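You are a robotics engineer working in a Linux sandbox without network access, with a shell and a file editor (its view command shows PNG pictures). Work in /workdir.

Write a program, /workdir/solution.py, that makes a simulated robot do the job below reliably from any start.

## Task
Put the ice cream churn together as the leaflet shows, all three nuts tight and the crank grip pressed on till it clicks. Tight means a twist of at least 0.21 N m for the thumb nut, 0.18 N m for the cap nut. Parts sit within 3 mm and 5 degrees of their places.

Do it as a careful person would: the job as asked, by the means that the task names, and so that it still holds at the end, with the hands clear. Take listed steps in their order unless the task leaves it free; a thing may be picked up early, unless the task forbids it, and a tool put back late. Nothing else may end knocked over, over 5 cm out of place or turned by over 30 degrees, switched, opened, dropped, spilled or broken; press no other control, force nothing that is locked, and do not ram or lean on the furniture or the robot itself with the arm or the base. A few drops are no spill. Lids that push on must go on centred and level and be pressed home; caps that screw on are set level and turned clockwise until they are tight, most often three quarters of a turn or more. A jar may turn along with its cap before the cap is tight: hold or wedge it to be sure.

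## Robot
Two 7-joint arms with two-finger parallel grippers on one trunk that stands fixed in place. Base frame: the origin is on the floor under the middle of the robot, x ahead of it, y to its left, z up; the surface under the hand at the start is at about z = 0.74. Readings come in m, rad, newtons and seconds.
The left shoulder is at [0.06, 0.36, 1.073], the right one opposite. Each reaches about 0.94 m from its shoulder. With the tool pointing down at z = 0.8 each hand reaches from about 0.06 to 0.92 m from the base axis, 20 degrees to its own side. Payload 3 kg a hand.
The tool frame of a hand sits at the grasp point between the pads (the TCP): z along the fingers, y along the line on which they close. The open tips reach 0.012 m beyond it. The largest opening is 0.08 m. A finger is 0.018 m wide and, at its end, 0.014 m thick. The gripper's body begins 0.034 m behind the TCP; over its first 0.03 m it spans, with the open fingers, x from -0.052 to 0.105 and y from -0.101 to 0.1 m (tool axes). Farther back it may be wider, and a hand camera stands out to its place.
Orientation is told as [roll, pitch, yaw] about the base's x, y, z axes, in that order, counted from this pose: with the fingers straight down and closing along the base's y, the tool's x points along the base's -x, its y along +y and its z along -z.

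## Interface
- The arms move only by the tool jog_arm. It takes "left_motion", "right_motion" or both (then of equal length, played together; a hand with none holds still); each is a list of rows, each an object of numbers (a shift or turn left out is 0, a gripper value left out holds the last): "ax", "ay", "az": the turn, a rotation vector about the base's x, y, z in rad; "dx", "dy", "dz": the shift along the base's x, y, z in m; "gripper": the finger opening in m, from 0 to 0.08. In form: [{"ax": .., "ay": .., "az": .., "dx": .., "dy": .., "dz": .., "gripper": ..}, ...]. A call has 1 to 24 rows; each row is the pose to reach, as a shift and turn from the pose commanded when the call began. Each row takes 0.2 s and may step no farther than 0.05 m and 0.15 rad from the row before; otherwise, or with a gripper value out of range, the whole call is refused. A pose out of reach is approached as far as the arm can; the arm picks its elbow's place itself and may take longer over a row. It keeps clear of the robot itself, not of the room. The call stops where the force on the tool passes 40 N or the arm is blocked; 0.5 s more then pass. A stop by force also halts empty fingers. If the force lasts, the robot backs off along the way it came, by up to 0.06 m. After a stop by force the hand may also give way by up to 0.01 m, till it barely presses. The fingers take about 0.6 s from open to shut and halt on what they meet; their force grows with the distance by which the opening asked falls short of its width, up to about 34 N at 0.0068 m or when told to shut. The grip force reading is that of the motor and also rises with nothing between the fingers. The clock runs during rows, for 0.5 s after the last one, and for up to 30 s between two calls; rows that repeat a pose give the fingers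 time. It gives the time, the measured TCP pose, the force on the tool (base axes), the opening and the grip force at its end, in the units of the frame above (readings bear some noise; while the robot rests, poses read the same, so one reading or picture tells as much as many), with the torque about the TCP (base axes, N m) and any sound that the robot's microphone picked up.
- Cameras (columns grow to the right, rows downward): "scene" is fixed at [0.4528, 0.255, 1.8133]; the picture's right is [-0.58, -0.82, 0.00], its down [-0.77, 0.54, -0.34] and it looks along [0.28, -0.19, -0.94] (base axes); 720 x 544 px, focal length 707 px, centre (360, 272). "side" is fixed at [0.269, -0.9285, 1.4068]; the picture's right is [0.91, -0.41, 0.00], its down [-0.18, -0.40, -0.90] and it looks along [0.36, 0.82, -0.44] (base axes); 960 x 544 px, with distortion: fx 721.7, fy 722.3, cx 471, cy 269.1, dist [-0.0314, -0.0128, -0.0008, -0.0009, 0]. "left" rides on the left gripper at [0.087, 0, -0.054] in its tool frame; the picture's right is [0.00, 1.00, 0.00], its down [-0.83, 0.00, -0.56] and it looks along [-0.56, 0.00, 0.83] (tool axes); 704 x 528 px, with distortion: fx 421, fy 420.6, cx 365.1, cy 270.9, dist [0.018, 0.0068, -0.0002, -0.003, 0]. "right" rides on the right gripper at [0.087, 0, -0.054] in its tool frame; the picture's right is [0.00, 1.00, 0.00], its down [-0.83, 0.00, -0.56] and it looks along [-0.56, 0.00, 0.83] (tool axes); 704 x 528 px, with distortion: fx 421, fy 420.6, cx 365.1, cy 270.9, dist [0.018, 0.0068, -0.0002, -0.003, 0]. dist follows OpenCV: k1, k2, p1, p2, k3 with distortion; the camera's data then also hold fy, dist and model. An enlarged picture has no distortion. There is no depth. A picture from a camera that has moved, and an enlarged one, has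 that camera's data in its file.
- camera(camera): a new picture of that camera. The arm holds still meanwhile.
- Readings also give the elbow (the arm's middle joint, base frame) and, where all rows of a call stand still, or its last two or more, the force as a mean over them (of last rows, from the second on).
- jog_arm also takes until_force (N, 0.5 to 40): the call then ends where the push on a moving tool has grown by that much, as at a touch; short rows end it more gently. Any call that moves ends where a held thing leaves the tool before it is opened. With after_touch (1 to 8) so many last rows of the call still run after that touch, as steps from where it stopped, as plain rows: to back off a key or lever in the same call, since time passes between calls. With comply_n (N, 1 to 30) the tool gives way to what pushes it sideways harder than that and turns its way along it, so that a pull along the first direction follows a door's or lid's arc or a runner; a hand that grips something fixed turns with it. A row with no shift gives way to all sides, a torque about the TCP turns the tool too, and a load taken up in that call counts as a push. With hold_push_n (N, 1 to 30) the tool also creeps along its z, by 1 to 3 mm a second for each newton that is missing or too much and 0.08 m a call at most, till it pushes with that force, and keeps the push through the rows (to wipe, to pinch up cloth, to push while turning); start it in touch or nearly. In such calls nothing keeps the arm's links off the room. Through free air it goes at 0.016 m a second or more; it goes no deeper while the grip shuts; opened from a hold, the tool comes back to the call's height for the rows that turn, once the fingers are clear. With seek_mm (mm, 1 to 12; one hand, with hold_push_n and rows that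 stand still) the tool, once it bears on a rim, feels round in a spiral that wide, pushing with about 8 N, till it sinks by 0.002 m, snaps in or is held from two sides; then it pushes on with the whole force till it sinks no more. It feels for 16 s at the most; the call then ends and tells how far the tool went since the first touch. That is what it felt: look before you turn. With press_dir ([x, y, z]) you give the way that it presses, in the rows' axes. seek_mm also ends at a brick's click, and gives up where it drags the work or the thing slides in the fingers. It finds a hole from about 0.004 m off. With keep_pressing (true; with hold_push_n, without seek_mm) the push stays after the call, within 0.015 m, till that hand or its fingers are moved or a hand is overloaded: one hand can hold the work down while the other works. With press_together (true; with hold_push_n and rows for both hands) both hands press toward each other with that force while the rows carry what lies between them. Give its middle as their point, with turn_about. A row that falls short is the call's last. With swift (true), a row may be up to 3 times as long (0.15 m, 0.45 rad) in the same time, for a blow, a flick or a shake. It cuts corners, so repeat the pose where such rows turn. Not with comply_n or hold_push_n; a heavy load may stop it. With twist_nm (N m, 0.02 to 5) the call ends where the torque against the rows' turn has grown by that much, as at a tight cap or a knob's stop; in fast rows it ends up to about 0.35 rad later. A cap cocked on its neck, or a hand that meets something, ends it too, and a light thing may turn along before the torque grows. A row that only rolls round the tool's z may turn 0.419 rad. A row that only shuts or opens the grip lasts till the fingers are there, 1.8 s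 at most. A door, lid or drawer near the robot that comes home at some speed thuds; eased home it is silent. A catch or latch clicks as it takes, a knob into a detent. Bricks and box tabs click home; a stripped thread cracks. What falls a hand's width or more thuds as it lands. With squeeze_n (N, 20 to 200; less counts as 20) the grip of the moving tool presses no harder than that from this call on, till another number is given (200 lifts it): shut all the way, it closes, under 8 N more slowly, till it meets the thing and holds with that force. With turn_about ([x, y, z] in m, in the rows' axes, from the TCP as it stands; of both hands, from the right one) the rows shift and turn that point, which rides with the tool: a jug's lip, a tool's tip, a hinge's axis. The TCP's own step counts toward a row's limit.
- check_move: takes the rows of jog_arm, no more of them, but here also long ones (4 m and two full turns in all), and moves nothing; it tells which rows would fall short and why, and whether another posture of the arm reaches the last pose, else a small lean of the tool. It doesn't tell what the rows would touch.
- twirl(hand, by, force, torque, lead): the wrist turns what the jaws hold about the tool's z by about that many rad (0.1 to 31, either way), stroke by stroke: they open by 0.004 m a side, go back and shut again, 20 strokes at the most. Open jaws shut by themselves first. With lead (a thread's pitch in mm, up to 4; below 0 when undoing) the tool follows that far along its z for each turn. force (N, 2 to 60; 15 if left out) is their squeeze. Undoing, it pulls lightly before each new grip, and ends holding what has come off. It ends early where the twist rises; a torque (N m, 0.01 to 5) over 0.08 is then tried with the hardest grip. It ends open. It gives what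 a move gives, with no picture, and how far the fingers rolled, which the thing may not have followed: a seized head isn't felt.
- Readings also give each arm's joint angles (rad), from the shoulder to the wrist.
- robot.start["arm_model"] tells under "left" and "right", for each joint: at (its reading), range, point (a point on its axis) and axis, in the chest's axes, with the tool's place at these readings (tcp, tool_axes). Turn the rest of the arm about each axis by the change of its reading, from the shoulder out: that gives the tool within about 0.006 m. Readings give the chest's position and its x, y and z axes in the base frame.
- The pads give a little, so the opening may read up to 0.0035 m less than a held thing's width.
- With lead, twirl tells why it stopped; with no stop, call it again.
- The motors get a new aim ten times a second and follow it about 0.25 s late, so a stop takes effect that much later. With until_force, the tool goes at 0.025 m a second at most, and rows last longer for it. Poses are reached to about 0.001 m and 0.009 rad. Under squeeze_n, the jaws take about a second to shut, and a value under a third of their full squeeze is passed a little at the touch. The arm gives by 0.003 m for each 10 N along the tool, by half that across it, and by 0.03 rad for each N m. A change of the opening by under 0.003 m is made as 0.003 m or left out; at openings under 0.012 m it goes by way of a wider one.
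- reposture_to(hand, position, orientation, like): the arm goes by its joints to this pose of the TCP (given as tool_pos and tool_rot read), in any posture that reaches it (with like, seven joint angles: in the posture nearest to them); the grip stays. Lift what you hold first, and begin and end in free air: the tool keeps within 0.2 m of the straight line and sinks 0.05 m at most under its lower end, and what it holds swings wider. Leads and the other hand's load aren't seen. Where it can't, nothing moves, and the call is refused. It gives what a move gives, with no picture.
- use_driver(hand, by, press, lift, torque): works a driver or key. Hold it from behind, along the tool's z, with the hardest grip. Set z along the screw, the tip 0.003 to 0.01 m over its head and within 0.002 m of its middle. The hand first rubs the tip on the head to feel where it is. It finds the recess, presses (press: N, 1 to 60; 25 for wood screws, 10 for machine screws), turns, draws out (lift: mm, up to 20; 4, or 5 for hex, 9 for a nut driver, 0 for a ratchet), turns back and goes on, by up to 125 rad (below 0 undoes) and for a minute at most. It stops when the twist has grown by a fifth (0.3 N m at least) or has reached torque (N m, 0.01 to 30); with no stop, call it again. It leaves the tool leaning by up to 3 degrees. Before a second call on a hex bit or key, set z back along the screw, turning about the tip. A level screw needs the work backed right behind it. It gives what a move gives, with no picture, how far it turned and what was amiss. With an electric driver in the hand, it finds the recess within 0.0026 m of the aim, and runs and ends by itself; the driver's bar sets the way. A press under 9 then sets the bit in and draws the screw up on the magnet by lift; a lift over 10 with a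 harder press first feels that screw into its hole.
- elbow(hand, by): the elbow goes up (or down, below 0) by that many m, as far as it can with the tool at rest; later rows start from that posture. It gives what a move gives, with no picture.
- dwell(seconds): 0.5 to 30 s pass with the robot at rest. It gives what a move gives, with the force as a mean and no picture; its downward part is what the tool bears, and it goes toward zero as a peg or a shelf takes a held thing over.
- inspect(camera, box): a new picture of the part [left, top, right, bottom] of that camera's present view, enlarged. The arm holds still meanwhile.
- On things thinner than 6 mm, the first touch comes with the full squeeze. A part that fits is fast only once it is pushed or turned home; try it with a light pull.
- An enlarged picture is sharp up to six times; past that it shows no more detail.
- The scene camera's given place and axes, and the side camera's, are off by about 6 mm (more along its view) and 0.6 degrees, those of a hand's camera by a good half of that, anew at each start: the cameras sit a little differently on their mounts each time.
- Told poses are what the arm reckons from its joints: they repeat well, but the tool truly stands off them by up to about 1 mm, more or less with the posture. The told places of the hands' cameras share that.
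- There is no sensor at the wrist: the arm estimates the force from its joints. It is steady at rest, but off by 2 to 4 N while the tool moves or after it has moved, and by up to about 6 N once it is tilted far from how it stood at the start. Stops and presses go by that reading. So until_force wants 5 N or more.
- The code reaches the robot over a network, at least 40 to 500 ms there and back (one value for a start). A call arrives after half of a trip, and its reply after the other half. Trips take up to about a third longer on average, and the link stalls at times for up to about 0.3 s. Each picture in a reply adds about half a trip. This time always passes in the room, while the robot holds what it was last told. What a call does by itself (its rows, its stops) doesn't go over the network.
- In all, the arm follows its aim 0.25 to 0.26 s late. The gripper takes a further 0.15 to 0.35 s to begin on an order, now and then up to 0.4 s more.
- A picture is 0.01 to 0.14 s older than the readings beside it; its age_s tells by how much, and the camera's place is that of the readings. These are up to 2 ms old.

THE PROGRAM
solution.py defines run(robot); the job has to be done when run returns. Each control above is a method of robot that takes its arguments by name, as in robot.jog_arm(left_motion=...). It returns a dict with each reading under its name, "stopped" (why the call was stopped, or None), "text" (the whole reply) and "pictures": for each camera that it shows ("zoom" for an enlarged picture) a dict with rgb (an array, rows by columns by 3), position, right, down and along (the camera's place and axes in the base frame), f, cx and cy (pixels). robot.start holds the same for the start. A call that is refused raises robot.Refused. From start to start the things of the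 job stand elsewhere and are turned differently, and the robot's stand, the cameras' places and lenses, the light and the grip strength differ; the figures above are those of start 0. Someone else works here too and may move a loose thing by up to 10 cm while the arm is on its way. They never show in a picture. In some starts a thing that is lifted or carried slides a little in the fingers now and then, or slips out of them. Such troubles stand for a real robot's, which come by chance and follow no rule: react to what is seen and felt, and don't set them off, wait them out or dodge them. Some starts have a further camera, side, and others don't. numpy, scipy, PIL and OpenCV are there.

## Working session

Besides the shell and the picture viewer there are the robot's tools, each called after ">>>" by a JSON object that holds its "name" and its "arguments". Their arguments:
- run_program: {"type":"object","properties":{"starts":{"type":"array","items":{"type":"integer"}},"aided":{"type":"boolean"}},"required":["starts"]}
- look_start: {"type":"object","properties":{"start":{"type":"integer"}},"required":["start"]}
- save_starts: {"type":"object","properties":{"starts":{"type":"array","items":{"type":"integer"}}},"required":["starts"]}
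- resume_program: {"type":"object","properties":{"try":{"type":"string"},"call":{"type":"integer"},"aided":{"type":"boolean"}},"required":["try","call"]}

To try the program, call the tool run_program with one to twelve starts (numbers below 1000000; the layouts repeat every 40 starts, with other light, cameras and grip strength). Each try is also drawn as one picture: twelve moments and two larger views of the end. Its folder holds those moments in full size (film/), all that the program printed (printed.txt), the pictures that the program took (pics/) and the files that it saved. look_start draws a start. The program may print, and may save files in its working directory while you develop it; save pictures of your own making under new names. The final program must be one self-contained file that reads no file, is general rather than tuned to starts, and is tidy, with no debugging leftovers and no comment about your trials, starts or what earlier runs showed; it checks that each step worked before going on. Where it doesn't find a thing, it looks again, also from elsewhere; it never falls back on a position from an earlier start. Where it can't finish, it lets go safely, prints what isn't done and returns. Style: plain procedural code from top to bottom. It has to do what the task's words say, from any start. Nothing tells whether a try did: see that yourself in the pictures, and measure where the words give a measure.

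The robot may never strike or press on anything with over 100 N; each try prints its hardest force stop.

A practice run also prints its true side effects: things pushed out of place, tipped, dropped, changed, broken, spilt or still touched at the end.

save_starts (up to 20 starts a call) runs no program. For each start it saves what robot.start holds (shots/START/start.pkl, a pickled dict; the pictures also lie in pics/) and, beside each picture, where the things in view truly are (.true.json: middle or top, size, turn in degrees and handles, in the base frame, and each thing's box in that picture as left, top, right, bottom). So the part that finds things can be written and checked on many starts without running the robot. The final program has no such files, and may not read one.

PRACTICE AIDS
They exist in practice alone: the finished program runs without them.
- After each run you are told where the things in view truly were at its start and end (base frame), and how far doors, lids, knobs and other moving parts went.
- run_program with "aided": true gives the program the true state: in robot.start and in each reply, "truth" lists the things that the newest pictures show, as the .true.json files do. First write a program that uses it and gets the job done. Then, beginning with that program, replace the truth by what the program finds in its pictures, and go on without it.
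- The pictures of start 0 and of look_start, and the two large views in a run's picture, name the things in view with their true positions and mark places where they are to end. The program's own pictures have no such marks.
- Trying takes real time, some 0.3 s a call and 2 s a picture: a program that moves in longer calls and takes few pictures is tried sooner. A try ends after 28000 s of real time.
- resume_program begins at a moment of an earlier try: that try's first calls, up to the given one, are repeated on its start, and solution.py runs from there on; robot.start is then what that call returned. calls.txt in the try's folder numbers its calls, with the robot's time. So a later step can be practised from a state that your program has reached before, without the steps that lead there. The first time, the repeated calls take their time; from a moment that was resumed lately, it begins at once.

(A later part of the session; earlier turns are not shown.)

```bash
cd /workdir; cat > show.py <<'EOF'
import pickle, json, glob, numpy as np, cv2
for s in range(20):
    st=pickle.load(open(f'shots/{s}/start.pkl','rb'))
    T={}
    for f in glob.glob(f'shots/{s}/pics/*.true.json'):
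        for t in json.load(open(f))['things']:
            T[(t['name'],tuple(t['centre']))]=t
    print(s, st['left_tool_pos'], st['right_tool_pos'], st['chest position'], list(st['pictures']), [ (k,st['pictures'][k]['rgb'].shape[:2], st['pictures'][k]['f']) for k in st['pictures']], st['pictures']['scene']['position'])
    for k,t in sorted(T.items()): print('    ',t['name'],t['centre'],t['size'],t['yaw'],t['foot_top_z'])
EOF
python3 show.py | head -150
python3 - <<'EOF'
import cv2, numpy as np
for k in range(0,20,10):
    ims=[cv2.resize(cv2.imread(f'/workdir/shots/{s}/pics/000_scene.png'),(480,362)) for s in range(k,k+10)]
    ims+= [np.zeros_like(ims[0])]*2
    cv2.imwrite(f'/workdir/pics/m{k}.png', np.vstack([np.hstack(ims[i:i+4]) for i in (0,4,8)]))
EOF
```

```text
0 [0.4598, 0.2313, 1.0354] [0.6511, -0.1936, 1.055] [0.0, -0.0001, 1.073] ['scene', 'right', 'left', 'side'] [('scene', (544, 720), 707.1), ('right', (528, 704), 421.0), ('left', (528, 704), 421.0), ('side', (544, 960), 721.7)] [0.4528 0.255  1.8133]
     canister lid [0.825, 0.476, 0.753] [0.094, 0.094, 0.025] -75.0 [0.74, 0.765]
     cap nut [0.765, -0.105, 0.75] [0.027, 0.027, 0.021] -81.0 [0.74, 0.761]
     churn bridge [0.782, -0.034, 0.746] [0.224, 0.032, 0.012] 7.0 [0.74, 0.752]
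     churn canister [0.677, 0.35, 0.79] [0.09, 0.09, 0.1] -85.0 [0.74, 0.84]
     churn crank [0.884, -0.165, 0.758] [0.08, 0.028, 0.037] -85.0 [0.74, 0.777]
     churn tub [0.717, 0.148, 0.821] [0.216, 0.172, 0.162] -101.0 [0.74, 0.902]
     crank grip [0.695, -0.093, 0.763] [0.026, 0.026, 0.046] -89.0 [0.74, 0.786]
     dasher [0.828, 0.349, 0.82] [0.076, 0.014, 0.153] -81.0 [0.744, 0.897]
     thumb nut [0.626, -0.057, 0.747] [0.028, 0.028, 0.015] -111.0 [0.74, 0.755]
     thumb nut [0.63, -0.117, 0.747] [0.028, 0.028, 0.015] -95.0 [0.74, 0.755]
1 [0.5421, 0.2284, 1.0385] [0.5974, -0.1396, 1.0867] [-0.0, 0.0, 1.0731] ['scene', 'right', 'left', 'side'] [('scene', (544, 720), 643.4), ('right', (528, 704), 421.0), ('left', (528, 704), 421.0), ('side', (544, 960), 721.3)] [0.4678 0.3149 1.7992]
     canister lid [0.839, 0.51, 0.753] [0.094, 0.094, 0.025] -117.0 [0.74, 0.765]
     cap nut [0.733, -0.127, 0.75] [0.027, 0.027, 0.021] -83.0 [0.74, 0.761]
     churn bridge [0.679, -0.014, 0.746] [0.224, 0.032, 0.012] -10.0 [0.74, 0.752]
     churn canister [0.61, 0.302, 0.79] [0.09, 0.09, 0.1] -75.0 [0.74, 0.84]
     churn crank [0.855, -0.095, 0.758] [0.08, 0.028, 0.037] -100.0 [0.74, 0.777]
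     churn tub [0.785, 0.153, 0.821] [0.216, 0.172, 0.162] -96.0 [0.74, 0.902]
     crank grip [0.822, -0.208, 0.763] [0.026, 0.026, 0.046] -80.0 [0.74, 0.786]
     dasher [0.77, 0.354, 0.82] [0.076, 0.014, 0.153] -107.0 [0.744, 0.897]
     dasher stand [0.77, 0.354, 0.751] [0.08, 0.08, 0.023] -107.0 [0.74, 0.763]
     thumb nut [0.628, -0.116, 0.747] [0.028, 0.028, 0.015] -108.0 [0.74, 0.755]
     thumb nut [0.681, -0.15, 0.747] [0.028, 0.028, 0.015] -93.0 [0.74, 0.755]
2 [0.5049, 0.2186, 1.0163] [0.5515, -0.1181, 1.1039] [0.0001, 0.0, 1.0729] ['scene', 'right', 'left', 'side'] [('scene', (544, 720), 747.3), ('right', (528, 704), 421.0), ('left', (528, 704), 421.0), ('side', (544, 960), 721.7)] [0.3986 0.2824 1.7993]
     canister lid [0.756, 0.498, 0.753] [0.094, 0.094, 0.025] -105.0 [0.74, 0.765]
     cap nut [0.754, -0.109, 0.75] [0.027, 0.027, 0.021] -101.0 [0.74, 0.761]
     churn bridge [0.716, -0.014, 0.746] [0.224, 0.032, 0.012] -1.0 [0.74, 0.752]
     churn canister [0.612, 0.369, 0.79] [0.09, 0.09, 0.1] -80.0 [0.74, 0.84]
     churn crank [0.818, -0.101, 0.758] [0.08, 0.028, 0.037] -96.0 [0.74, 0.777]
     churn tub [0.763, 0.146, 0.821] [0.216, 0.172, 0.162] -92.0 [0.74, 0.902]
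     crank grip [0.814, -0.204, 0.763] [0.026, 0.026, 0.046] -95.0 [0.74, 0.786]
     dasher [0.755, 0.318, 0.82] [0.076, 0.014, 0.153] -98.0 [0.744, 0.897]
     dasher stand [0.755, 0.318, 0.751] [0.08, 0.08, 0.023] -98.0 [0.74, 0.763]
     thumb nut [0.578, -0.064, 0.747] [0.028, 0.028, 0.015] -103.0 [0.74, 0.755]
     thumb nut [0.687, -0.139, 0.747] [0.028, 0.028, 0.015] -87.0 [0.74, 0.755]
3 [0.5805, 0.2975, 1.0905] [0.5996, -0.2215, 1.1024] [-0.0001, -0.0001, 1.0732] ['scene', 'right', 'left', 'side'] [('scene', (544, 720), 747.3), ('right', (528, 704), 421.0), ('left', (528, 704), 421.0), ('side', (544, 960), 694.1)] [0.3606 0.5282 2.0705]
     canister lid [0.77, 0.502, 0.753] [0.094, 0.094, 0.025] -125.0 [0.74, 0.765]
     cap nut [0.686, -0.127, 0.75] [0.027, 0.027, 0.021] -81.0 [0.74, 0.761]
     churn bridge [0.753, -0.041, 0.746] [0.224, 0.032, 0.012] -6.0 [0.74, 0.752]
     churn canister [0.615, 0.374, 0.79] [0.09, 0.09, 0.1] -83.0 [0.74, 0.84]
     churn crank [0.872, -0.132, 0.758] [0.08, 0.028, 0.037] -111.0 [0.74, 0.777]
     churn tub [0.757, 0.17, 0.821] [0.216, 0.172, 0.162] -89.0 [0.74, 0.902]
     crank grip [0.689, -0.186, 0.763] [0.026, 0.026, 0.046] -76.0 [0.74, 0.786]
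     dasher [0.745, 0.352, 0.82] [0.076, 0.014, 0.153] -97.0 [0.744, 0.897]
     dasher stand [0.745, 0.352, 0.751] [0.08, 0.08, 0.023] -97.0 [0.74, 0.763]
     thumb nut [0.628, -0.129, 0.747] [0.028, 0.028, 0.015] -124.0 [0.74, 0.755]
     thumb nut [0.735, 0.023, 0.747] [0.028, 0.028, 0.015] -90.0 [0.74, 0.755]
4 [0.4384, 0.3042, 1.0299] [0.5967, -0.1664, 1.0672] [0.0001, 0.0, 1.0731] ['scene', 'right', 'left', 'side'] [('scene', (544, 720), 575.5), ('right', (528, 704), 421.0), ('left', (528, 704), 421.0), ('side', (544, 960), 721.7)] [0.4701 0.0252 1.7669]
     canister lid [0.626, 0.411, 0.753] [0.094, 0.094, 0.025] -120.0 [0.74, 0.765]
     cap nut [0.636, 0.01, 0.75] [0.027, 0.027, 0.021] -71.0 [0.74, 0.761]
     churn bridge [0.841, -0.016, 0.746] [0.224, 0.032, 0.012] -11.0 [0.74, 0.752]
     churn canister [0.597, 0.256, 0.79] [0.09, 0.09, 0.1] -87.0 [0.74, 0.84]
     churn crank [0.846, -0.152, 0.758] [0.08, 0.028, 0.037] -97.0 [0.74, 0.777]
     churn tub [0.787, 0.162, 0.821] [0.216, 0.172, 0.162] -83.0 [0.74, 0.902]
     crank grip [0.772, -0.208, 0.763] [0.026, 0.026, 0.046] -81.0 [0.74, 0.786]
     dasher [0.858, 0.353, 0.82] [0.076, 0.014, 0.153] -112.0 [0.744, 0.897]
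     thumb nut [0.676, -0.089, 0.747] [0.028, 0.028, 0.015] -100.0 [0.74, 0.755]
     thumb nut [0.687, -0.03, 0.747] [0.028, 0.028, 0.015] -72.0 [0.74, 0.755]
5 [0.5354, 0.2196, 1.0487] [0.6398, -0.1739, 1.0776] [0.0001, -0.0003, 1.0731] ['scene', 'right', 'left', 'side'] [('scene', (544, 720), 677.2), ('right', (528, 704), 421.0), ('left', (528, 704), 421.0), ('side', (544, 960), 721.7)] [0.4746 0.3575 1.7486]
     canister lid [0.658, 0.441, 0.753] [0.094, 0.094, 0.025] -58.0 [0.74, 0.765]
     cap nut [0.756, -0.147, 0.75] [0.027, 0.027, 0.021] -97.0 [0.74, 0.761]
     churn bridge [0.698, -0.029, 0.746] [0.224, 0.032, 0.012] -2.0 [0.74, 0.752]
     churn canister [0.617, 0.241, 0.79] [0.09, 0.09, 0.1] -94.0 [0.74, 0.84]
     churn crank [0.855, -0.113, 0.758] [0.08, 0.028, 0.037] -102.0 [0.74, 0.777]
     churn tub [0.787, 0.154, 0.821] [0.216, 0.172, 0.162] -88.0 [0.74, 0.902]
     crank grip [0.766, -0.211, 0.763] [0.026, 0.026, 0.046] -69.0 [0.74, 0.786]
     dasher [0.792, 0.333, 0.82] [0.076, 0.014, 0.153] -105.0 [0.744, 0.897]
     dasher stand [0.792, 0.333, 0.751] [0.08, 0.08, 0.023] -105.0 [0.74, 0.763]
     thumb nut [0.598, -0.128, 0.747] [0.028, 0.028, 0.015] -106.0 [0.74, 0.755]
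     thumb nut [0.672, -0.099, 0.747] [0.028, 0.028, 0.015] -73.0 [0.74, 0.755]
6 [0.4929, 0.212, 1.0717] [0.6456, -0.2153, 1.1029] [0.0, 0.0003, 1.0731] ['scene', 'right', 'left', 'side'] [('scene', (544, 720), 655.1), ('right', (528, 704), 421.0), ('left', (528, 704), 421.0), ('side', (544, 960), 689.9)] [0.4354 0.1555 1.8088]
     canister lid [0.805, 0.504, 0.753] [0.094, 0.094, 0.025] -53.0 [0.74, 0.765]
     cap nut [0.73, -0.138, 0.75] [0.027, 0.027, 0.021] -84.0 [0.74, 0.761]
     churn bridge [0.711, -0.043, 0.746] [0.224, 0.032, 0.012] 5.0 [0.74, 0.752]
     churn canister [0.636, 0.33, 0.79] [0.09, 0.09, 0.1] -89.0 [0.74, 0.84]
     churn crank [0.81, -0.157, 0.758] [0.08, 0.028, 0.037] -93.0 [0.74, 0.777]
     churn tub [0.715, 0.146, 0.821] [0.216, 0.172, 0.162] -101.0 [0.74, 0.902]
     crank grip [0.681, -0.158, 0.763] [0.026, 0.026, 0.046] -122.0 [0.74, 0.786]
     dasher [0.829, 0.337, 0.82] [0.076, 0.014, 0.153] -79.0 [0.744, 0.897]
     thumb nut [0.628, -0.108, 0.747] [0.028, 0.028, 0.015] -82.0 [0.74, 0.755]
     thumb nut [0.75, -0.231, 0.747] [0.028, 0.028, 0.015] -62.0 [0.74, 0.755]
7 [0.4989, 0.2533, 1.0714] [0.5953, -0.1296, 1.1195] [-0.0002, -0.0, 1.0731] ['scene', 'right', 'left', 'side'] [('scene', (544, 720), 641.9), ('right', (528, 704), 421.0), ('left', (528, 704), 421.0), ('side', (544, 960), 721.7)] [0.5664 0.4324 1.7933]
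     canister lid [0.802, 0.481, 0.753] [0.094, 0.094, 0.025] -76.0 [0.74, 0.765]
     cap nut [0.719, -0.104, 0.75] [0.027, 0.027, 0.021] -101.0 [0.74, 0.761]
     churn bridge [0.693, -0.028, 0.746] [0.224, 0.032, 0.012] 5.0 [0.74, 0.752]
     churn canister [0.623, 0.358, 0.79] [0.09, 0.09, 0.1] -91.0 [0.74, 0.84]
     churn crank [0.888, -0.067, 0.758] [0.08, 0.028, 0.037] -111.0 [0.74, 0.777]
     churn tub [0.731, 0.159, 0.821] [0.216, 0.172, 0.162] -95.0 [0.74, 0.902]
     crank grip [0.851, -0.206, 0.763] [0.026, 0.026, 0.046] -69.0 [0.74, 0.786]
     dasher [0.738, 0.351, 0.82] [0.076, 0.014, 0.153] -82.0 [0.744, 0.897]
     dasher stand [0.738, 0.351, 0.751] [0.08, 0.08, 0.023] -82.0 [0.74, 0.763]
     thumb nut [0.601, -0.085, 0.747] [0.028, 0.028, 0.015] -96.0 [0.74, 0.755]
     thumb nut [0.66, -0.137, 0.747] [0.028, 0.028, 0.015] -91.0 [0.74, 0.755]
8 [0.491, 0.2492, 1.0633] [0.5764, -0.2427, 1.0881] [-0.0001, -0.0, 1.0731] ['scene', 'right', 'left', 'side'] [('scene', (544, 720), 587.1), ('right', (528, 704), 421.0), ('left', (528, 704), 421.0), ('side', (544, 960), 678.4)] [0.6243 0.076  1.8259]
     canister lid [0.761, 0.493, 0.753] [0.094, 0.094, 0.025] -124.0 [0.74, 0.765]
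     cap nut [0.822, -0.081, 0.75] [0.027, 0.027, 0.021] -82.0 [0.74, 0.761]
     churn bridge [0.676, -0.043, 0.746] [0.224, 0.032, 0.012] -3.0 [0.74, 0.752]
     churn canister [0.655, 0.331, 0.79] [0.09, 0.09, 0.1] -100.0 [0.74, 0.84]
     churn crank [0.883, -0.094, 0.758] [0.08, 0.028, 0.037] -95.0 [0.74, 0.777]
     churn tub [0.766, 0.131, 0.821] [0.216, 0.172, 0.162] -87.0 [0.74, 0.902]
     crank grip [0.662, -0.194, 0.763] [0.026, 0.026, 0.046] -64.0 [0.74, 0.786]
     dasher [0.834, 0.325, 0.82] [0.076, 0.014, 0.153] -108.0 [0.744, 0.897]
     thumb nut [0.604, -0.142, 0.747] [0.028, 0.028, 0.015] -114.0 [0.74, 0.755]
     thumb nut [0.679, -0.114, 0.747] [0.028, 0.028, 0.015] -104.0 [0.74, 0.755]
9 [0.4416, 0.3185, 1.0166] [0.5816, -0.1286, 1.0759] [-0.0003, 0.0002, 1.0729] ['scene', 'right', 'left', 'side'] [('scene', (544, 720), 747.3), ('right', (528, 704), 421.0), ('left', (528, 704), 421.0), ('side', (544, 960), 721.7)] [0.3155 0.393  2.1077]
     canister lid [0.671, 0.505, 0.753] [0.094, 0.094, 0.025] -70.0 [0.74, 0.765]
     cap nut [0.704, -0.078, 0.75] [0.027, 0.027, 0.021] -108.0 [0.74, 0.761]
     churn bridge [0.758, -0.019, 0.746] [0.224, 0.032, 0.012] -2.0 [0.74, 0.752]
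     churn canister [0.611, 0.349, 0.79] [0.09, 0.09, 0.1] -81.0 [0.74, 0.84]
     churn crank [0.838, -0.098, 0.758] [0.08, 0.028, 0.037] -81.0 [0.74, 0.777]
     churn tub [0.772, 0.148, 0.821] [0.216, 0.172, 0.162] -69.0 [0.74, 0.902]
     crank grip [0.724, -0.213, 0.763] [0.026, 0.026, 0.046] -86.0 [0.74, 0.786]
     dasher [0.752, 0.365, 0.82] [0.076, 0.014, 0.153] -86.0 [0.744, 0.897]
     dasher stand [0.752, 0.365, 0.751] [0.08, 0.08, 0.023] -86.0 [0.74, 0.763]
     thumb nut [0.596, -0.017, 0.747] [0.028, 0.028, 0.015] -89.0 [0.74, 0.755]
     thumb nut [0.676, -0.155, 0.747] [0.028, 0.028, 0.015] -82.0 [0.74, 0.755]
10 [0.5108, 0.3278, 1.042] [0.6071, -0.22, 1.1092] [-0.0001, -0.0001, 1.0731] ['scene', 'right', 'left', 'side'] [('scene', (544, 720), 504.4), ('right', (528, 704), 421.0), ('left', (528, 704), 421.0), ('side', (544, 960), 721.7)] [ 0.5537 -0.0398  1.7814]
     canister lid [0.623, 0.467, 0.753] [0.094, 0.094, 0.025] -80.0 [0.74, 0.765]
     cap nut [0.727, -0.101, 0.75] [0.027, 0.027, 0.021] -111.0 [0.74, 0.761]
     churn bridge [0.702, -0.028, 0.746] [0.224, 0.032, 0.012] -7.0 [0.74, 0.752]
     churn canister [0.667, 0.329, 0.79] [0.09, 0.09, 0.1] -60.0 [0.74, 0.84]
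     churn crank [0.878, -0.039, 0.758] [0.08, 0.028, 0.037] -87.0 [0.74, 0.777]
     churn tub [0.765, 0.136, 0.821] [0.216, 0.172, 0.162] -95.0 [0.74, 0.902]
     crank grip [0.827, -0.198, 0.763] [0.026, 0.026, 0.046] -84.0 [0.74, 0.786]
     dasher [0.835, 0.324, 0.82] [0.076, 0.014, 0.153] -106.0 [0.744, 0.897]
     dasher stand [0.835, 0.324, 0.751] [0.08, 0.08, 0.023] -106.0 [0.74, 0.763]
     thumb nut [0.602, -0.091, 0.747] [0.028, 0.028, 0.015] -89.0 [0.74, 0.755]
     thumb nut [0.663, -0.146, 0.747] [0.028, 0.028, 0.015] -55.0 [0.74, 0.755]
11 [0.5024, 0.2594, 1.0406] [0.6604, -0.1546, 1.1092] [0.0001, -0.0002, 1.073] ['scene', 'right', 'left', 'side'] [('scene', (544, 720), 452.7), ('right', (528, 704), 421.0), ('left', (528, 704), 421.0), ('side', (544, 960), 721.7)] [0.6349 0.233  1.827 ]
     canister lid [0.794, 0.484, 0.753] [0.094, 0.094, 0.025] -104.0 [0.74, 0.765]
     cap nut [0.735, -0.106, 0.75] [0.027, 0.027, 0.021] -100.0 [0.74, 0.761]
     churn bridge [0.731, -0.038, 0.746] [0.224, 0.032, 0.012] -2.0 [0.74, 0.752]
     churn canister [0.617, 0.29, 0.79] [0.09, 0.09, 0.1] -67.0 [0.74, 0.84]
     churn crank [0.826, -0.124, 0.758] [0.08, 0.028, 0.037] -96.0 [0.74, 0.777]
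     churn tub [0.795, 0.133, 0.821] [0.216, 0.172, 0.162] -86.0 [0.74, 0.902]
     crank grip [0.692, -0.194, 0.763] [0.026, 0.026, 0.046] -60.0 [0.74, 0.786]
     dasher [0.813, 0.342, 0.82] [0.076, 0.014, 0.153] -51.0 [0.744, 0.897]
     dasher stand [0.813, 0.342, 0.751] [0.08, 0.08, 0.023] -51.0 [0.74, 0.763]
     thumb nut [0.622, -0.114, 0.747] [0.028, 0.028, 0.015] -85.0 [0.74, 0.755]
     thumb nut [0.641, -0.183, 0.747] [0.028, 0.028, 0.015] -106.0 [0.74, 0.755]
12 [0.51, 0.2124, 1.0676] [0.6344, -0.2604, 1.1185] [0.0002, 0.0002, 1.073] ['scene', 'right', 'left', 'side'] [('scene', (544, 720), 747.3), ('right', (528, 704), 421.0), ('left', (528, 704), 421.0), ('side', (544, 960), 651.2)] [0.3864 0.3357 2.1194]
     canister lid [0.754, 0.47, 0.753] [0.094, 0.094, 0.025] -69.0 [0.74, 0.765]
     cap nut [0.711, -0.116, 0.75] [0.027, 0.027, 0.021] -96.0 [0.74, 0.761]
     churn bridge [0.678, -0.051, 0.746] [0.224, 0.032, 0.012] -1.0 [0.74, 0.752]
     churn canister [0.624, 0.347, 0.79] [0.09, 0.09, 0.1] -103.0 [0.74, 0.84]
     churn crank [0.799, -0.174, 0.758] [0.08, 0.028, 0.037] -93.0 [0.74, 0.777]
     churn tub [0.735, 0.16, 0.821] [0.216, 0.172, 0.162] -87.0 [0.74, 0.902]
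     crank grip [0.699, -0.185, 0.763] [0.026, 0.026, 0.046] -114.0 [0.74, 0.786]
     dasher [0.776, 0.338, 0.82] [0.076, 0.014, 0.153] -102.0 [0.744, 0.897]
     dasher stand [0.776, 0.338, 0.751] [0.08, 0.08, 0.023] -102.0 [0.74, 0.763]
```

View /workdir/pics/m0.png

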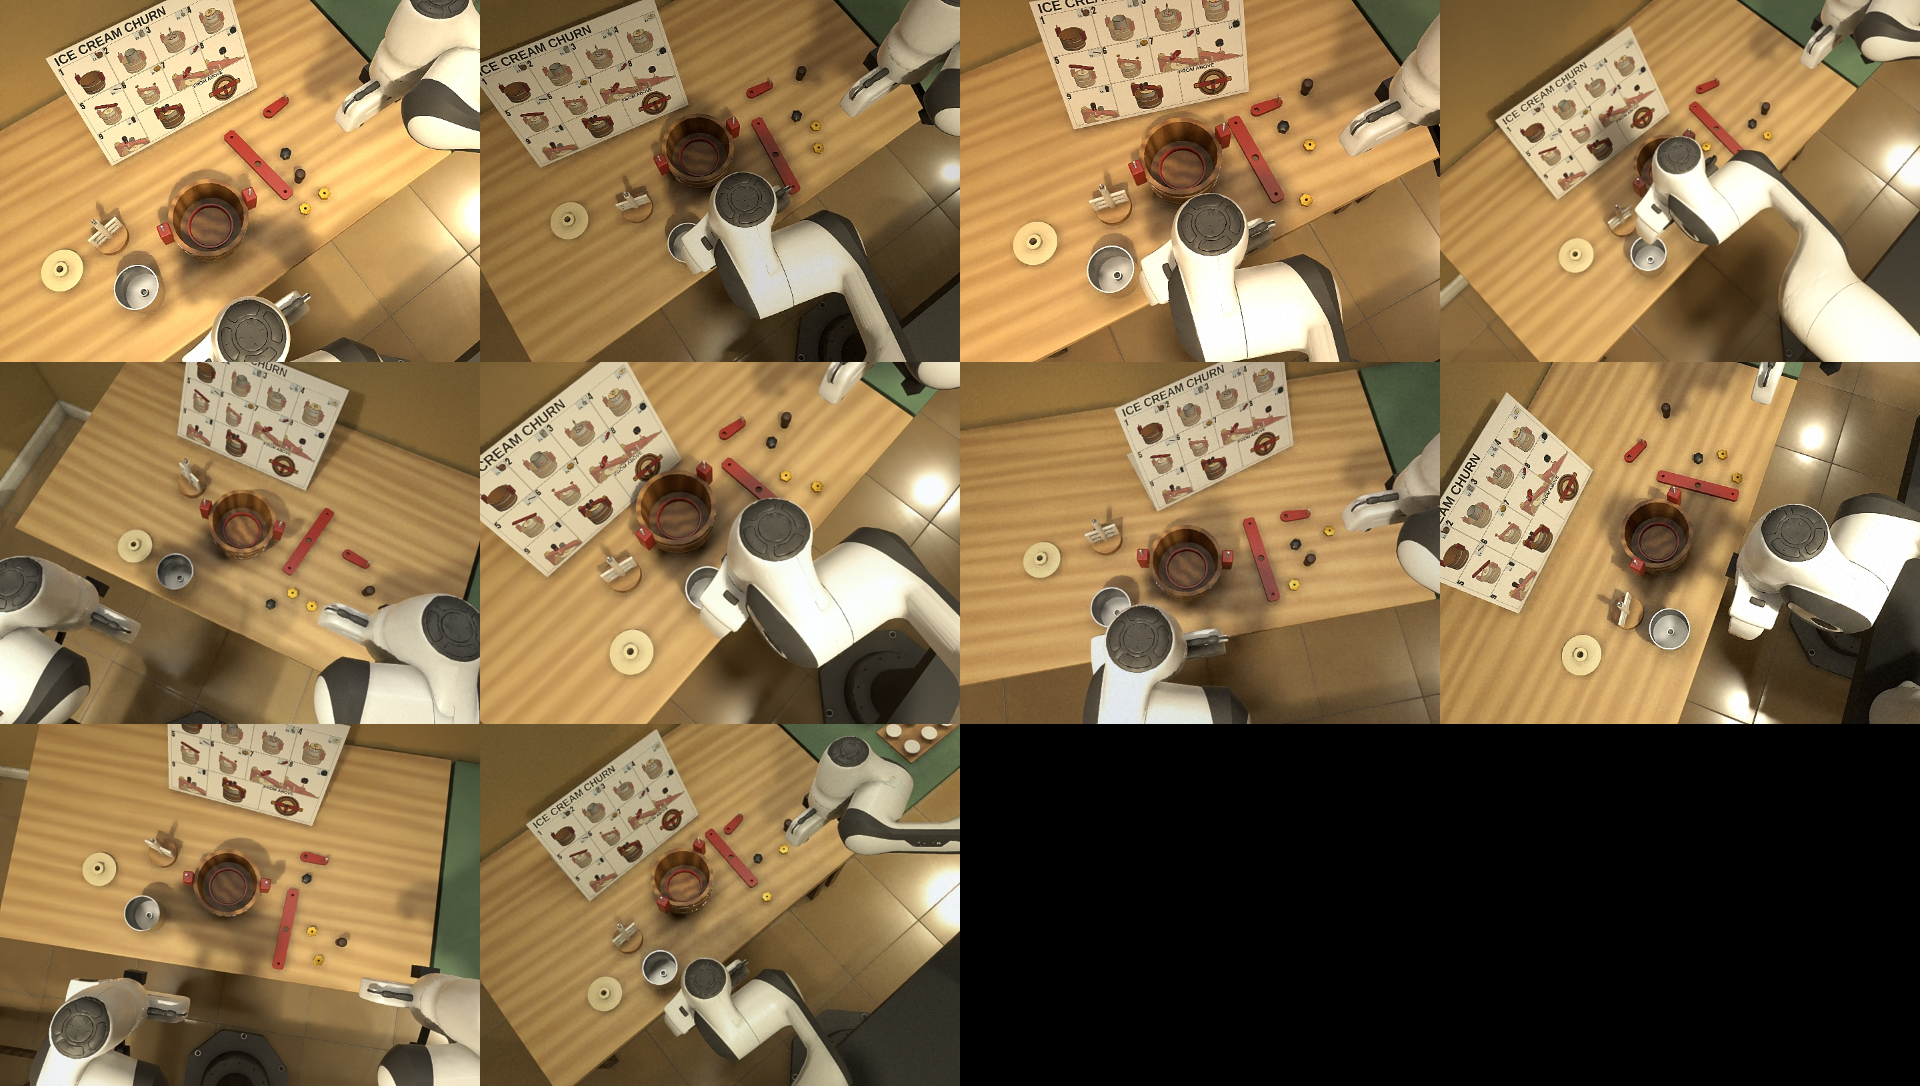

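View /workdir/pics/m10.png

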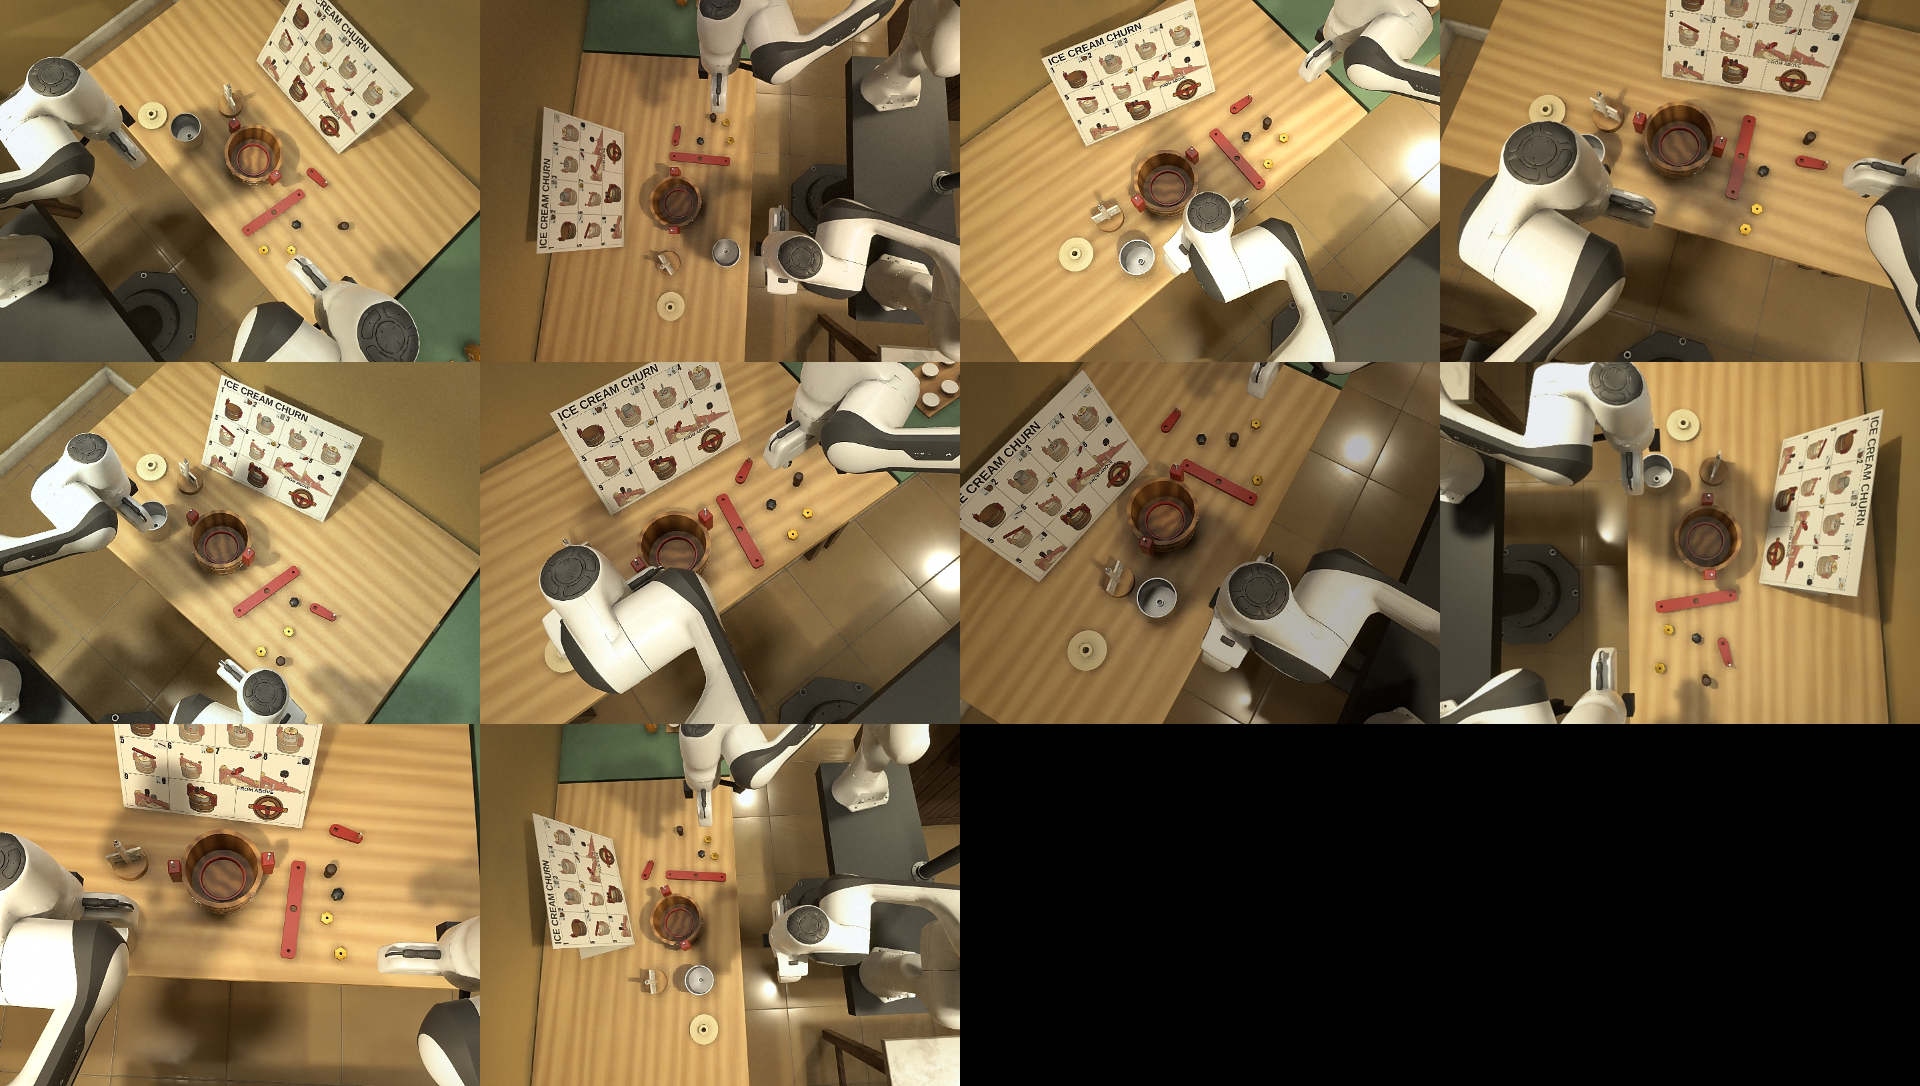

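```bash
mkdir -p /workdir/dev; cd /workdir; cat > dev/base0.py <<'EOF'
import numpy as np, pickle, time
from scipy.spatial.transform import Rotation as Rot
DOWN = np.diag([-1.0, 1.0, -1.0])
S = {}
def pose(hand):
    r = S['r']
    return np.array(r[hand+'_tool_pos'], float), Rot.from_euler('xyz', r[hand+'_tool_rot']).as_matrix() @ DOWN
def ori(yaw=0, pitch=0, roll=0):
    return Rot.from_euler('xyz', [roll, pitch, yaw]).as_matrix() @ DOWN
def call(name, **kw):
    r = getattr(S['robot'], name)(**kw)
    if 'left_tool_pos' in r: S['r'] = r
    return r
def move(hand, p, R=None, grip=None, step=0.04, **kw):
    p0, R0 = pose(hand)
    if R is None: R = R0
    d = np.asarray(p, float) - p0
    w = Rot.from_matrix(R @ R0.T).as_rotvec()
    n = max(1, int(np.ceil(max(np.linalg.norm(d)/step, np.linalg.norm(w)/0.14))))
    for a in range(0, n, 24):
        rows = []
        for i in range(1, min(24, n-a)+1):
            row = dict(zip(('dx','dy','dz','ax','ay','az'), map(float, np.r_[d, w]*i/n)))
            if grip is not None: row['gripper'] = grip
            rows.append(row)
        r = call('jog_arm', **{hand+'_motion': rows}, **kw)
        if r['stopped']: print('stopped', r['stopped']); break
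    return r
def truth(name):
    return [t for t in S['robot'].start['truth'] if t['name']==name]
def project(pic, P):
    P = np.atleast_2d(P) - np.array(pic['position'])
    z = P @ np.array(pic['along']); x = P @ np.array(pic['right'])/z; y = P @ np.array(pic['down'])/z
    return np.c_[pic['cx']+pic['f']*x, pic['cy']+pic['f']*y]
def zoom(hand, P, size):
    p, R = pose(hand)
    pic = dict(position=p+R@[0.087,0,-0.054], right=R@[0,1,0], down=R@[-0.8261,0,-0.5635], along=R@[-0.5635,0,0.8261], f=421, cx=365.1, cy=270.9)
    u, v = project(pic, P)[0]
    w = max(58, 421*size/np.linalg.norm(P-pic['position'])/2); h = w*0.75
    u = np.clip(u, w, 704-w); v = np.clip(v, h, 528-h)
    return call('inspect', camera=hand, box=[int(u-w), int(v-h), int(u+w), int(v+h)])
def look(hand, P, dist, yaw=0, pitch=0):
    R = ori(yaw, pitch)
    cam = np.asarray(P) - dist*(R@[-0.5635,0,0.8261])
    return move(hand, cam - R@[0.087,0,-0.054], R)
EOF
cat dev/base0.py - > solution.py <<'EOF'
def run(robot):
    S['robot']=robot; S['r']=robot.start
    t0=time.time()
    r=move('left',[0.55,0.3,1.05],ori())
    print(r['text']); print(list(r), list(r['pictures']))
    print({k:v for k,v in r.items() if k not in('text','pictures','truth')})
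    c=np.array(truth('canister lid')[0]['centre'])
    r=look('left',c,0.3,0,0.3); print(r['text'])
    r=zoom('left',c,0.13); print(r['text']); print({k:v for k,v in r['pictures']['zoom'].items() if k!='rgb'}, list(r))
    r=call('camera',camera='left'); print(r['text']); print({k:v for k,v in r['pictures']['left'].items() if k!='rgb'}, list(r))
    c=np.array(truth('dasher')[0]['centre'])
    r=look('left',c,0.3,0,-0.4); print(r['text'])
    zoom('left',c,0.24); zoom('left',c+[0,0,0.065],0.06); zoom('left',c-[0,0,0.06],0.1)
    c=np.array(truth('churn canister')[0]['centre'])
    r=look('left',c,0.3,0,0.5); print(r['text'])
    zoom('left',c,0.18); zoom('left',c-[0,0,0.045],0.05)
    print(time.time()-t0)
    print(call('check_move', left_motion=[dict(dx=0.6)])['text'])
    print(call('dwell', seconds=0.5)['text'])
EOF
python3 - <<'EOF'
import json,numpy as np
for s,(a,b) in {0:((165,249),(386,132))}.items():
    p=json.load(open(f'/workdir/shots/{s}/pics/000_scene.json'))
    for u,v in (a,b):
        d=np.array(p['along'])+np.array(p['right'])*(u-p['cx'])/p['f']+np.array(p['down'])*(v-p['cy'])/p['f']
        o=np.array(p['position']); print(o+d*(0.74-o[2])/d[2])
EOF
```

```text
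[0.98201875 0.27152758 0.74      ]
[ 0.95142535 -0.15091275  0.74      ]
```

>>> {"name": "run_program", "arguments": {"starts": [0], "aided": true}}

```text
start 0: the program ran to its end; ended at 15 s after 13 calls; force stops 0; side effects: none; picture: runs/004_start0/film.png
truly, at the start (base frame, m): churn tub middle [0.717, 0.148, 0.821], turned -101.0 degrees; churn canister middle [0.677, 0.35, 0.79], turned -85.0 degrees; dasher middle [0.828, 0.349, 0.82], turned -81.0 degrees; canister lid middle [0.825, 0.476, 0.753], turned -75.0 degrees; churn bridge middle [0.782, -0.034, 0.746], turned 7.0 degrees; churn crank middle [0.884, -0.165, 0.758], turned -85.0 degrees; thumb nut middle [0.63, -0.117, 0.747], turned -95.0 degrees; thumb nut middle [0.626, -0.057, 0.747], turned -111.0 degrees; cap nut middle [0.765, -0.105, 0.75], turned -81.0 degrees; crank grip middle [0.695, -0.093, 0.763], turned -89.0 degrees
truly, at the end (base frame, m): churn tub middle [0.717, 0.148, 0.821], turned -101.0 degrees; churn canister middle [0.677, 0.35, 0.79], turned -85.0 degrees; dasher middle [0.828, 0.349, 0.82], turned -81.0 degrees; canister lid middle [0.825, 0.476, 0.753], turned -75.0 degrees; churn bridge middle [0.782, -0.034, 0.746], turned 7.0 degrees; churn crank middle [0.884, -0.165, 0.758], turned -85.0 degrees; thumb nut middle [0.63, -0.117, 0.747], turned -95.0 degrees; thumb nut middle [0.626, -0.057, 0.747], turned -111.0 degrees; cap nut middle [0.765, -0.105, 0.75], turned -81.0 degrees; crank grip middle [0.695, -0.093, 0.763], turned -89.0 degrees; dasher stand middle [0.828, 0.349, 0.751], turned -81.0 degrees
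.3486, 0.9681]
left_tool_rot: [0.002, -0.398, -0.002]
left_wrist_force: [-0.4, -0.5, 1.4]
left_wrist_torque: [0.13, -0.09, 0.07]
left_opening: 0.08
left_gripper_force: 0.0
left_joint angles: [0.033, 0.206, -0.016, 2.236, -0.016, 0.302, 0.031]
left_elbow: [0.205, 0.356, 1.365]
right_tool_pos: [0.6509, -0.1937, 1.055]
right_tool_rot: [0.0, 0.0, 0.0]
right_wrist_force: [-3.0, -0.1, 0.0]
right_wrist_torque: [-0.05, -0.25, -0.07]
right_opening: 0.08
right_gripper_force: 0.1
right_joint angles: [0.197, 0.211, 0.082, 1.836, -0.019, 1.094, 0.288]
right_elbow: [0.203, -0.3251, 1.3651]
left joints allow a turn about the tool's z of: [4.363, -2.793]
chest position: [-0.0002, -0.0002, 1.073]
chest axes: [[1.0, 0.0001, 0.0001], [-0.0001, 1.0, 0.0], [-0.0001, 0.0, 1.0]]
time: 12.4
left_tool_pos: [0.6981, 0.3506, 0.9989]
left_tool_rot: [0.0, 0.498, 0.004]
left_wrist_force: [-1.3, 0.4, 0.7]
left_wrist_torque: [0.23, -0.24, -0.01]
left_opening: 0.08
left_gripper_force: 0.0
left_joint angles: [0.017, 0.71, -0.009, 1.162, 0.012, 1.766, 0.012]
left_elbow: [0.3289, 0.3561, 1.2589]
right_tool_pos: [0.6511, -0.1936, 1.055]
right_tool_rot: [0.0, 0.0, 0.0]
right_wrist_force: [-2.5, -0.5, 0.3]
right_wrist_torque: [-0.16, -0.29, 0.05]
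right_opening: 0.08
right_gripper_force: 0.0
right_joint angles: [0.199, 0.211, 0.082, 1.836, -0.019, 1.094, 0.288]
right_elbow: [0.203, -0.3251, 1.3651]
left joints allow a turn about the tool's z of: [3.84, -2.269]
chest position: [0.0, -0.0001, 1.073]
chest axes: [[1.0, 0.0, 0.0], [0.0, 1.0, 0.0], [0.0, 0.0, 1.0]]
10.7102370262146
left hand would fall short: row 1 (row 1: the arm is stretched; short by 0.557 m and 0.0 rad; no clear posture reaches the last pose from here)
time: 14.8
left_tool_pos: [0.6982, 0.3505, 0.9989]
left_tool_rot: [0.0, 0.498, 0.004]
left_wrist_force: [-1.4, 0.4, 0.7]
left_mean force: [-1.32, 0.39, 0.7]
left_wrist_torque: [0.24, -0.23, -0.02]
left_opening: 0.08
left_gripper_force: 0.0
left_joint angles: [0.017, 0.71, -0.009, 1.162, 0.012, 1.766, 0.012]
left_elbow: [0.3289, 0.3561, 1.2589]
right_tool_pos: [0.6511, -0.1936, 1.055]
right_tool_rot: [0.0, 0.0, 0.0]
right_wrist_force: [-2.5, -0.3, 0.3]
right_mean force: [-2.45, -0.23, 0.29]
right_wrist_torque: [-0.19, -0.29, 0.05]
right_opening: 0.08
right_gripper_force: 0.1
right_joint angles: [0.199, 0.211, 0.082, 1.836, -0.019, 1.094, 0.288]
right_elbow: [0.2031, -0.324, 1.3649]
chest position: [0.0, -0.0001, 1.073]
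chest axes: [[1.0, 0.0, 0.0], [0.0, 1.0, 0.0], [0.0, 0.0, 1.0]]
```

```bash
cd /workdir; d=$(ls -d runs/* | tail -1); echo $d; cat $d/printed.txt | cut -c1-1200; ls $d/pics; cat $d/calls.txt
```

```text
runs/004_start0
time: 2.1
left_tool_pos: [0.5502, 0.3, 1.0499]
left_tool_rot: [0.0, 0.0, 0.0]
left_wrist_force: [-0.3, 0.3, 0.4]
left_wrist_torque: [0.05, -0.08, 0.01]
left_opening: 0.08
left_gripper_force: 0.0
left_joint angles: [0.068, -0.136, 0.052, 2.285, 0.009, 0.993, 0.115]
left_elbow: [0.0981, 0.3528, 1.3969]
right_tool_pos: [0.6513, -0.1937, 1.055]
right_tool_rot: [0.0, 0.0, 0.0]
right_wrist_force: [-0.3, 0.2, -0.1]
right_wrist_torque: [0.04, 0.08, -0.08]
right_opening: 0.08
right_gripper_force: 0.1
right_joint angles: [0.197, 0.213, 0.082, 1.836, -0.019, 1.094, 0.288]
right_elbow: [0.203, -0.324, 1.3651]
left joints allow a turn about the tool's z of: [3.84, -1.92]
chest position: [0.0, -0.0001, 1.073]
chest axes: [[1.0, 0.0, 0.0], [0.0, 1.0, 0.0], [0.0, 0.0, 1.0]]
['stopped', 'text', 'time', 'left_tool_pos', 'left_tool_rot', 'left_wrist_force', 'left_wrist_torque', 'left_opening', 'left_gripper_force', 'left_joint angles', 'left_elbow', 'right_tool_pos', 'right_tool_rot', 'right_wrist_force', 'right_wrist_torque', 'right_opening', 'right_gripper_force', 'right_joint angles', 'right_elbow', "left joints allow a turn about the tool's z of", 'chest position', 'chest axes', 'truth', 'pictures'] []
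{'stopped': None, 'time': 2.1, 'left_tool_pos': [0.5502, 0.3, 1.0499], 'left_tool_rot': [0.0, 0.0, 0.0], 'left_wrist_force': [-0.3, 0.3, 0.4], 'left_wrist_torque': [0.05, -0.08, 0.01], 'left_opening': 0.08, 'left_gripper_force': 0.0, 'left_joint angles': [0.068, -0.136, 0.052, 2.285, 0.009, 0.993, 0.115], 'left_elbow': [0.0981, 0.3528, 1.3969], 'right_tool_pos': [0.6513, -0.1937, 1.055], 'right_tool_rot': [0.0, 0.0, 0.0], 'right_wrist_force': [-0.3, 0.2, -0.1], 'right_wrist_torque': [0.04, 0.08, -0.08], 'right_opening': 0.08, 'right_gripper_force': 0.1, 'right_joint angles': [0.197, 0.213, 0.082, 1.836, -0.019, 1.094, 0.288], 'right_elbow': [0.203, -0.324, 1.3651], "left joints allow a turn about the tool's z of": [3.84, -1.92], 'chest position': [0.0, -0.0001, 1.073], 'chest axes': [[1.0, 0.0, 0.0], [0.0, 1.0, 0.0], [0.0, 0.0, 1.0]]}
time: 4.9
left_tool_pos: [0.789, 0.4665, 0.9659]
left_tool_rot: [-0.002, 0.283, 0.0]
left_wrist_force: [-1.7, -1.1, 1.3]
left_wrist_torque: [0.28, -0.34, 0.01]
left_opening: 0.08
left_gripper_force: 0.2
left_joint angles: [-0.119, 1.107, -0.049, 0.553, 0.005, 1.763, -0.145]
left_elbow: [0.3771, 0.4022, 1.1411]
left hand out of reach, approached as far as the arm can: row 9 (row 9: the arm is stretched; short by 0.017 m and 0.017 rad)
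right_tool_pos: [0.6513, -0.1935, 1.0549]
right_tool_rot: [0.0, 0.0, 0.0]
right_wrist_force: [-0.9, 0.6, 0.1]
right_wrist_torque: [-0.07, -0.05, 0.02]
right_opening: 0.08
right_gripper_force: 0.0
right_joint angles: [0.197, 0.211, 0.082, 1.836, -0.019, 1.094, 0.288]
right_elbow: [0.203, -0.324, 1.3651]
left joints allow a turn about the tool's z of: [3.491, -2.269]
chest position: [0.0002, 0.0, 1.073]
chest axes: [[1.0, 0.0, -0.0001], [0.0, 1.0, -0.0001], [0.0001, 0.0001, 1.0]]
3.94 times; it has an f, cx and cy of its own
{'position': array([0.7205, 0.4663, 1.0416]), 'right': array([-0.0018,  1.    , -0.0018]), 'down': array([0.9506, 0.0023, 0.3106]), 'along': array([ 0.3106, -0.0013, -0.9506]), 'f': 1660.4, 'cx': 300.5, 'cy': 212.5, 'age_s': 0.043} ['stopped', 'text', '3.94 times; it has an f, cx and cy of its own', 'truth', 'pictures']
taken
{'position': array([0.7205, 0.4662, 1.0418]), 'right': array([-0.0017,  1.    , -0.0019]), 'down': array([0.9505, 0.0022, 0.3109]), 'along': array([ 0.3109, -0.0013, -0.9505]), 'f': 421.0, 'cx': 365.1, 'cy': 270.9, 'fy': 420.6, 'dist': array([ 0.018 ,  0.0068, -0.0002, -0.003 ,  0.    ]), 'model': 'radial', 'age_s': 0.048} ['stopped', 'text', 'taken', 'truth', 'pictures']
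time: 8.2
left_tool_pos: [0.6768, 0.3486, 0.9681]
left_tool_rot: [0.002, -0.398, -0.002]
left_wrist_force: [-0.4, -0.5, 1.4]
left_wrist_torque: [0.13, -0.09, 0.07]
left_opening: 0.08
left_gripper_force: 0.0
left_joint angles: [0.033, 0.206, -0.016, 2.236, -0.016, 0.302, 0.031]
left_elbow: [0.205, 0.356, 1.365]
right_tool_pos: [0.6509, -0.1937, 1.055]
right_tool_rot: [0.0, 0.0, 0.0]
right_wrist_force: [-3.0, -0.1, 0.0]
right_wrist_torque: [-0.05, -0.25, -0.07]
right_opening: 0.08
right_gripper_force: 0.1
right_joint angles: [0.197, 0.211, 0.082, 1.836, -0.019, 1.094, 0.288]
right_elbow: [0.203, -0.3251, 1.3651]
left joints allow a turn about the tool's z of: [4.363, -2.793]
chest position: [-0.0002, -0.0002, 1.073]
chest axes: [[1.0, 0.0001, 0.0001], [-0.0001, 1.0, 0.0], [-0.0001, 0.0, 1.0]]
time: 12.4
left_tool_pos: [0.6981, 0.3506, 0.9989]
left_tool_rot: [0.0, 0.498, 0.004]
left_wrist_force: [-1.3, 0.4, 0.7]
left_wrist_torque: [0.23, -0.24, -0.01]
left_opening: 0.08
left_gripper_force: 0.0
left_joint angles: [0.017, 0.71, -0.009, 1.162, 0.012, 1.766, 0.012]
left_elbow: [0.3289, 0.3561, 1.2589]
right_tool_pos: [0.6511, -0.1936, 1.055]
right_tool_rot: [0.0, 0.0, 0.0]
right_wrist_force: [-2.5, -0.5, 0.3]
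right_wrist_torque: [-0.16, -0.29, 0.05]
right_opening: 0.08
right_gripper_force: 0.0
right_joint angles: [0.199, 0.211, 0.082, 1.836, -0.019, 1.094, 0.288]
right_elbow: [0.203, -0.3251, 1.3651]
left joints allow a turn about the tool's z of: [3.84, -2.269]
chest position: [0.0, -0.0001, 1.073]
chest axes: [[1.0, 0.0, 0.0], [0.0, 1.0, 0.0], [0.0, 0.0, 1.0]]
10.7102370262146
left hand would fall short: row 1 (row 1: the arm is stretched; short by 0.557 m and 0.0 rad; no clear posture reaches the last pose from here)
time: 14.8
left_tool_pos: [0.6982, 0.3505, 0.9989]
left_tool_rot: [0.0, 0.498, 0.004]
left_wrist_force: [-1.4, 0.4, 0.7]
left_mean force: [-1.32, 0.39, 0.7]
left_wrist_torque: [0.24, -0.23, -0.02]
left_opening: 0.08
left_gripper_force: 0.0
left_joint angles: [0.017, 0.71, -0.009, 1.162, 0.012, 1.766, 0.012]
left_elbow: [0.3289, 0.3561, 1.2589]
right_tool_pos: [0.6511, -0.1936, 1.055]
right_tool_rot: [0.0, 0.0, 0.0]
right_wrist_force: [-2.5, -0.3, 0.3]
right_mean force: [-2.45, -0.23, 0.29]
right_wrist_torque: [-0.19, -0.29, 0.05]
right_opening: 0.08
right_gripper_force: 0.1
right_joint angles: [0.199, 0.211, 0.082, 1.836, -0.019, 1.094, 0.288]
right_elbow: [0.2031, -0.324, 1.3649]
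chest position: [0.0, -0.0001, 1.073]
chest axes: [[1.0, 0.0, 0.0], [0.0, 1.0, 0.0], [0.0, 0.0, 1.0]]
000_left.json
000_left.png
000_right.json
000_right.png
000_scene.json
000_scene.png
000_side.json
000_side.png
003_zoom.json
003_zoom.png
005_left.json
005_left.png
007_zoom.json
007_zoom.png
008_zoom.json
008_zoom.png
009_zoom.json
009_zoom.png
012_zoom.json
012_zoom.png
013_zoom.json
013_zoom.png
1 2.1 s jog_arm
2 4.9 s jog_arm
3 5.2 s inspect
4 5.6 s camera
5 8.2 s jog_arm
6 8.5 s inspect
7 8.9 s inspect
8 9.3 s inspect
9 12.4 s jog_arm
10 12.7 s inspect
11 13.1 s inspect
12 13.5 s check_move
13 14.8 s dwell
```

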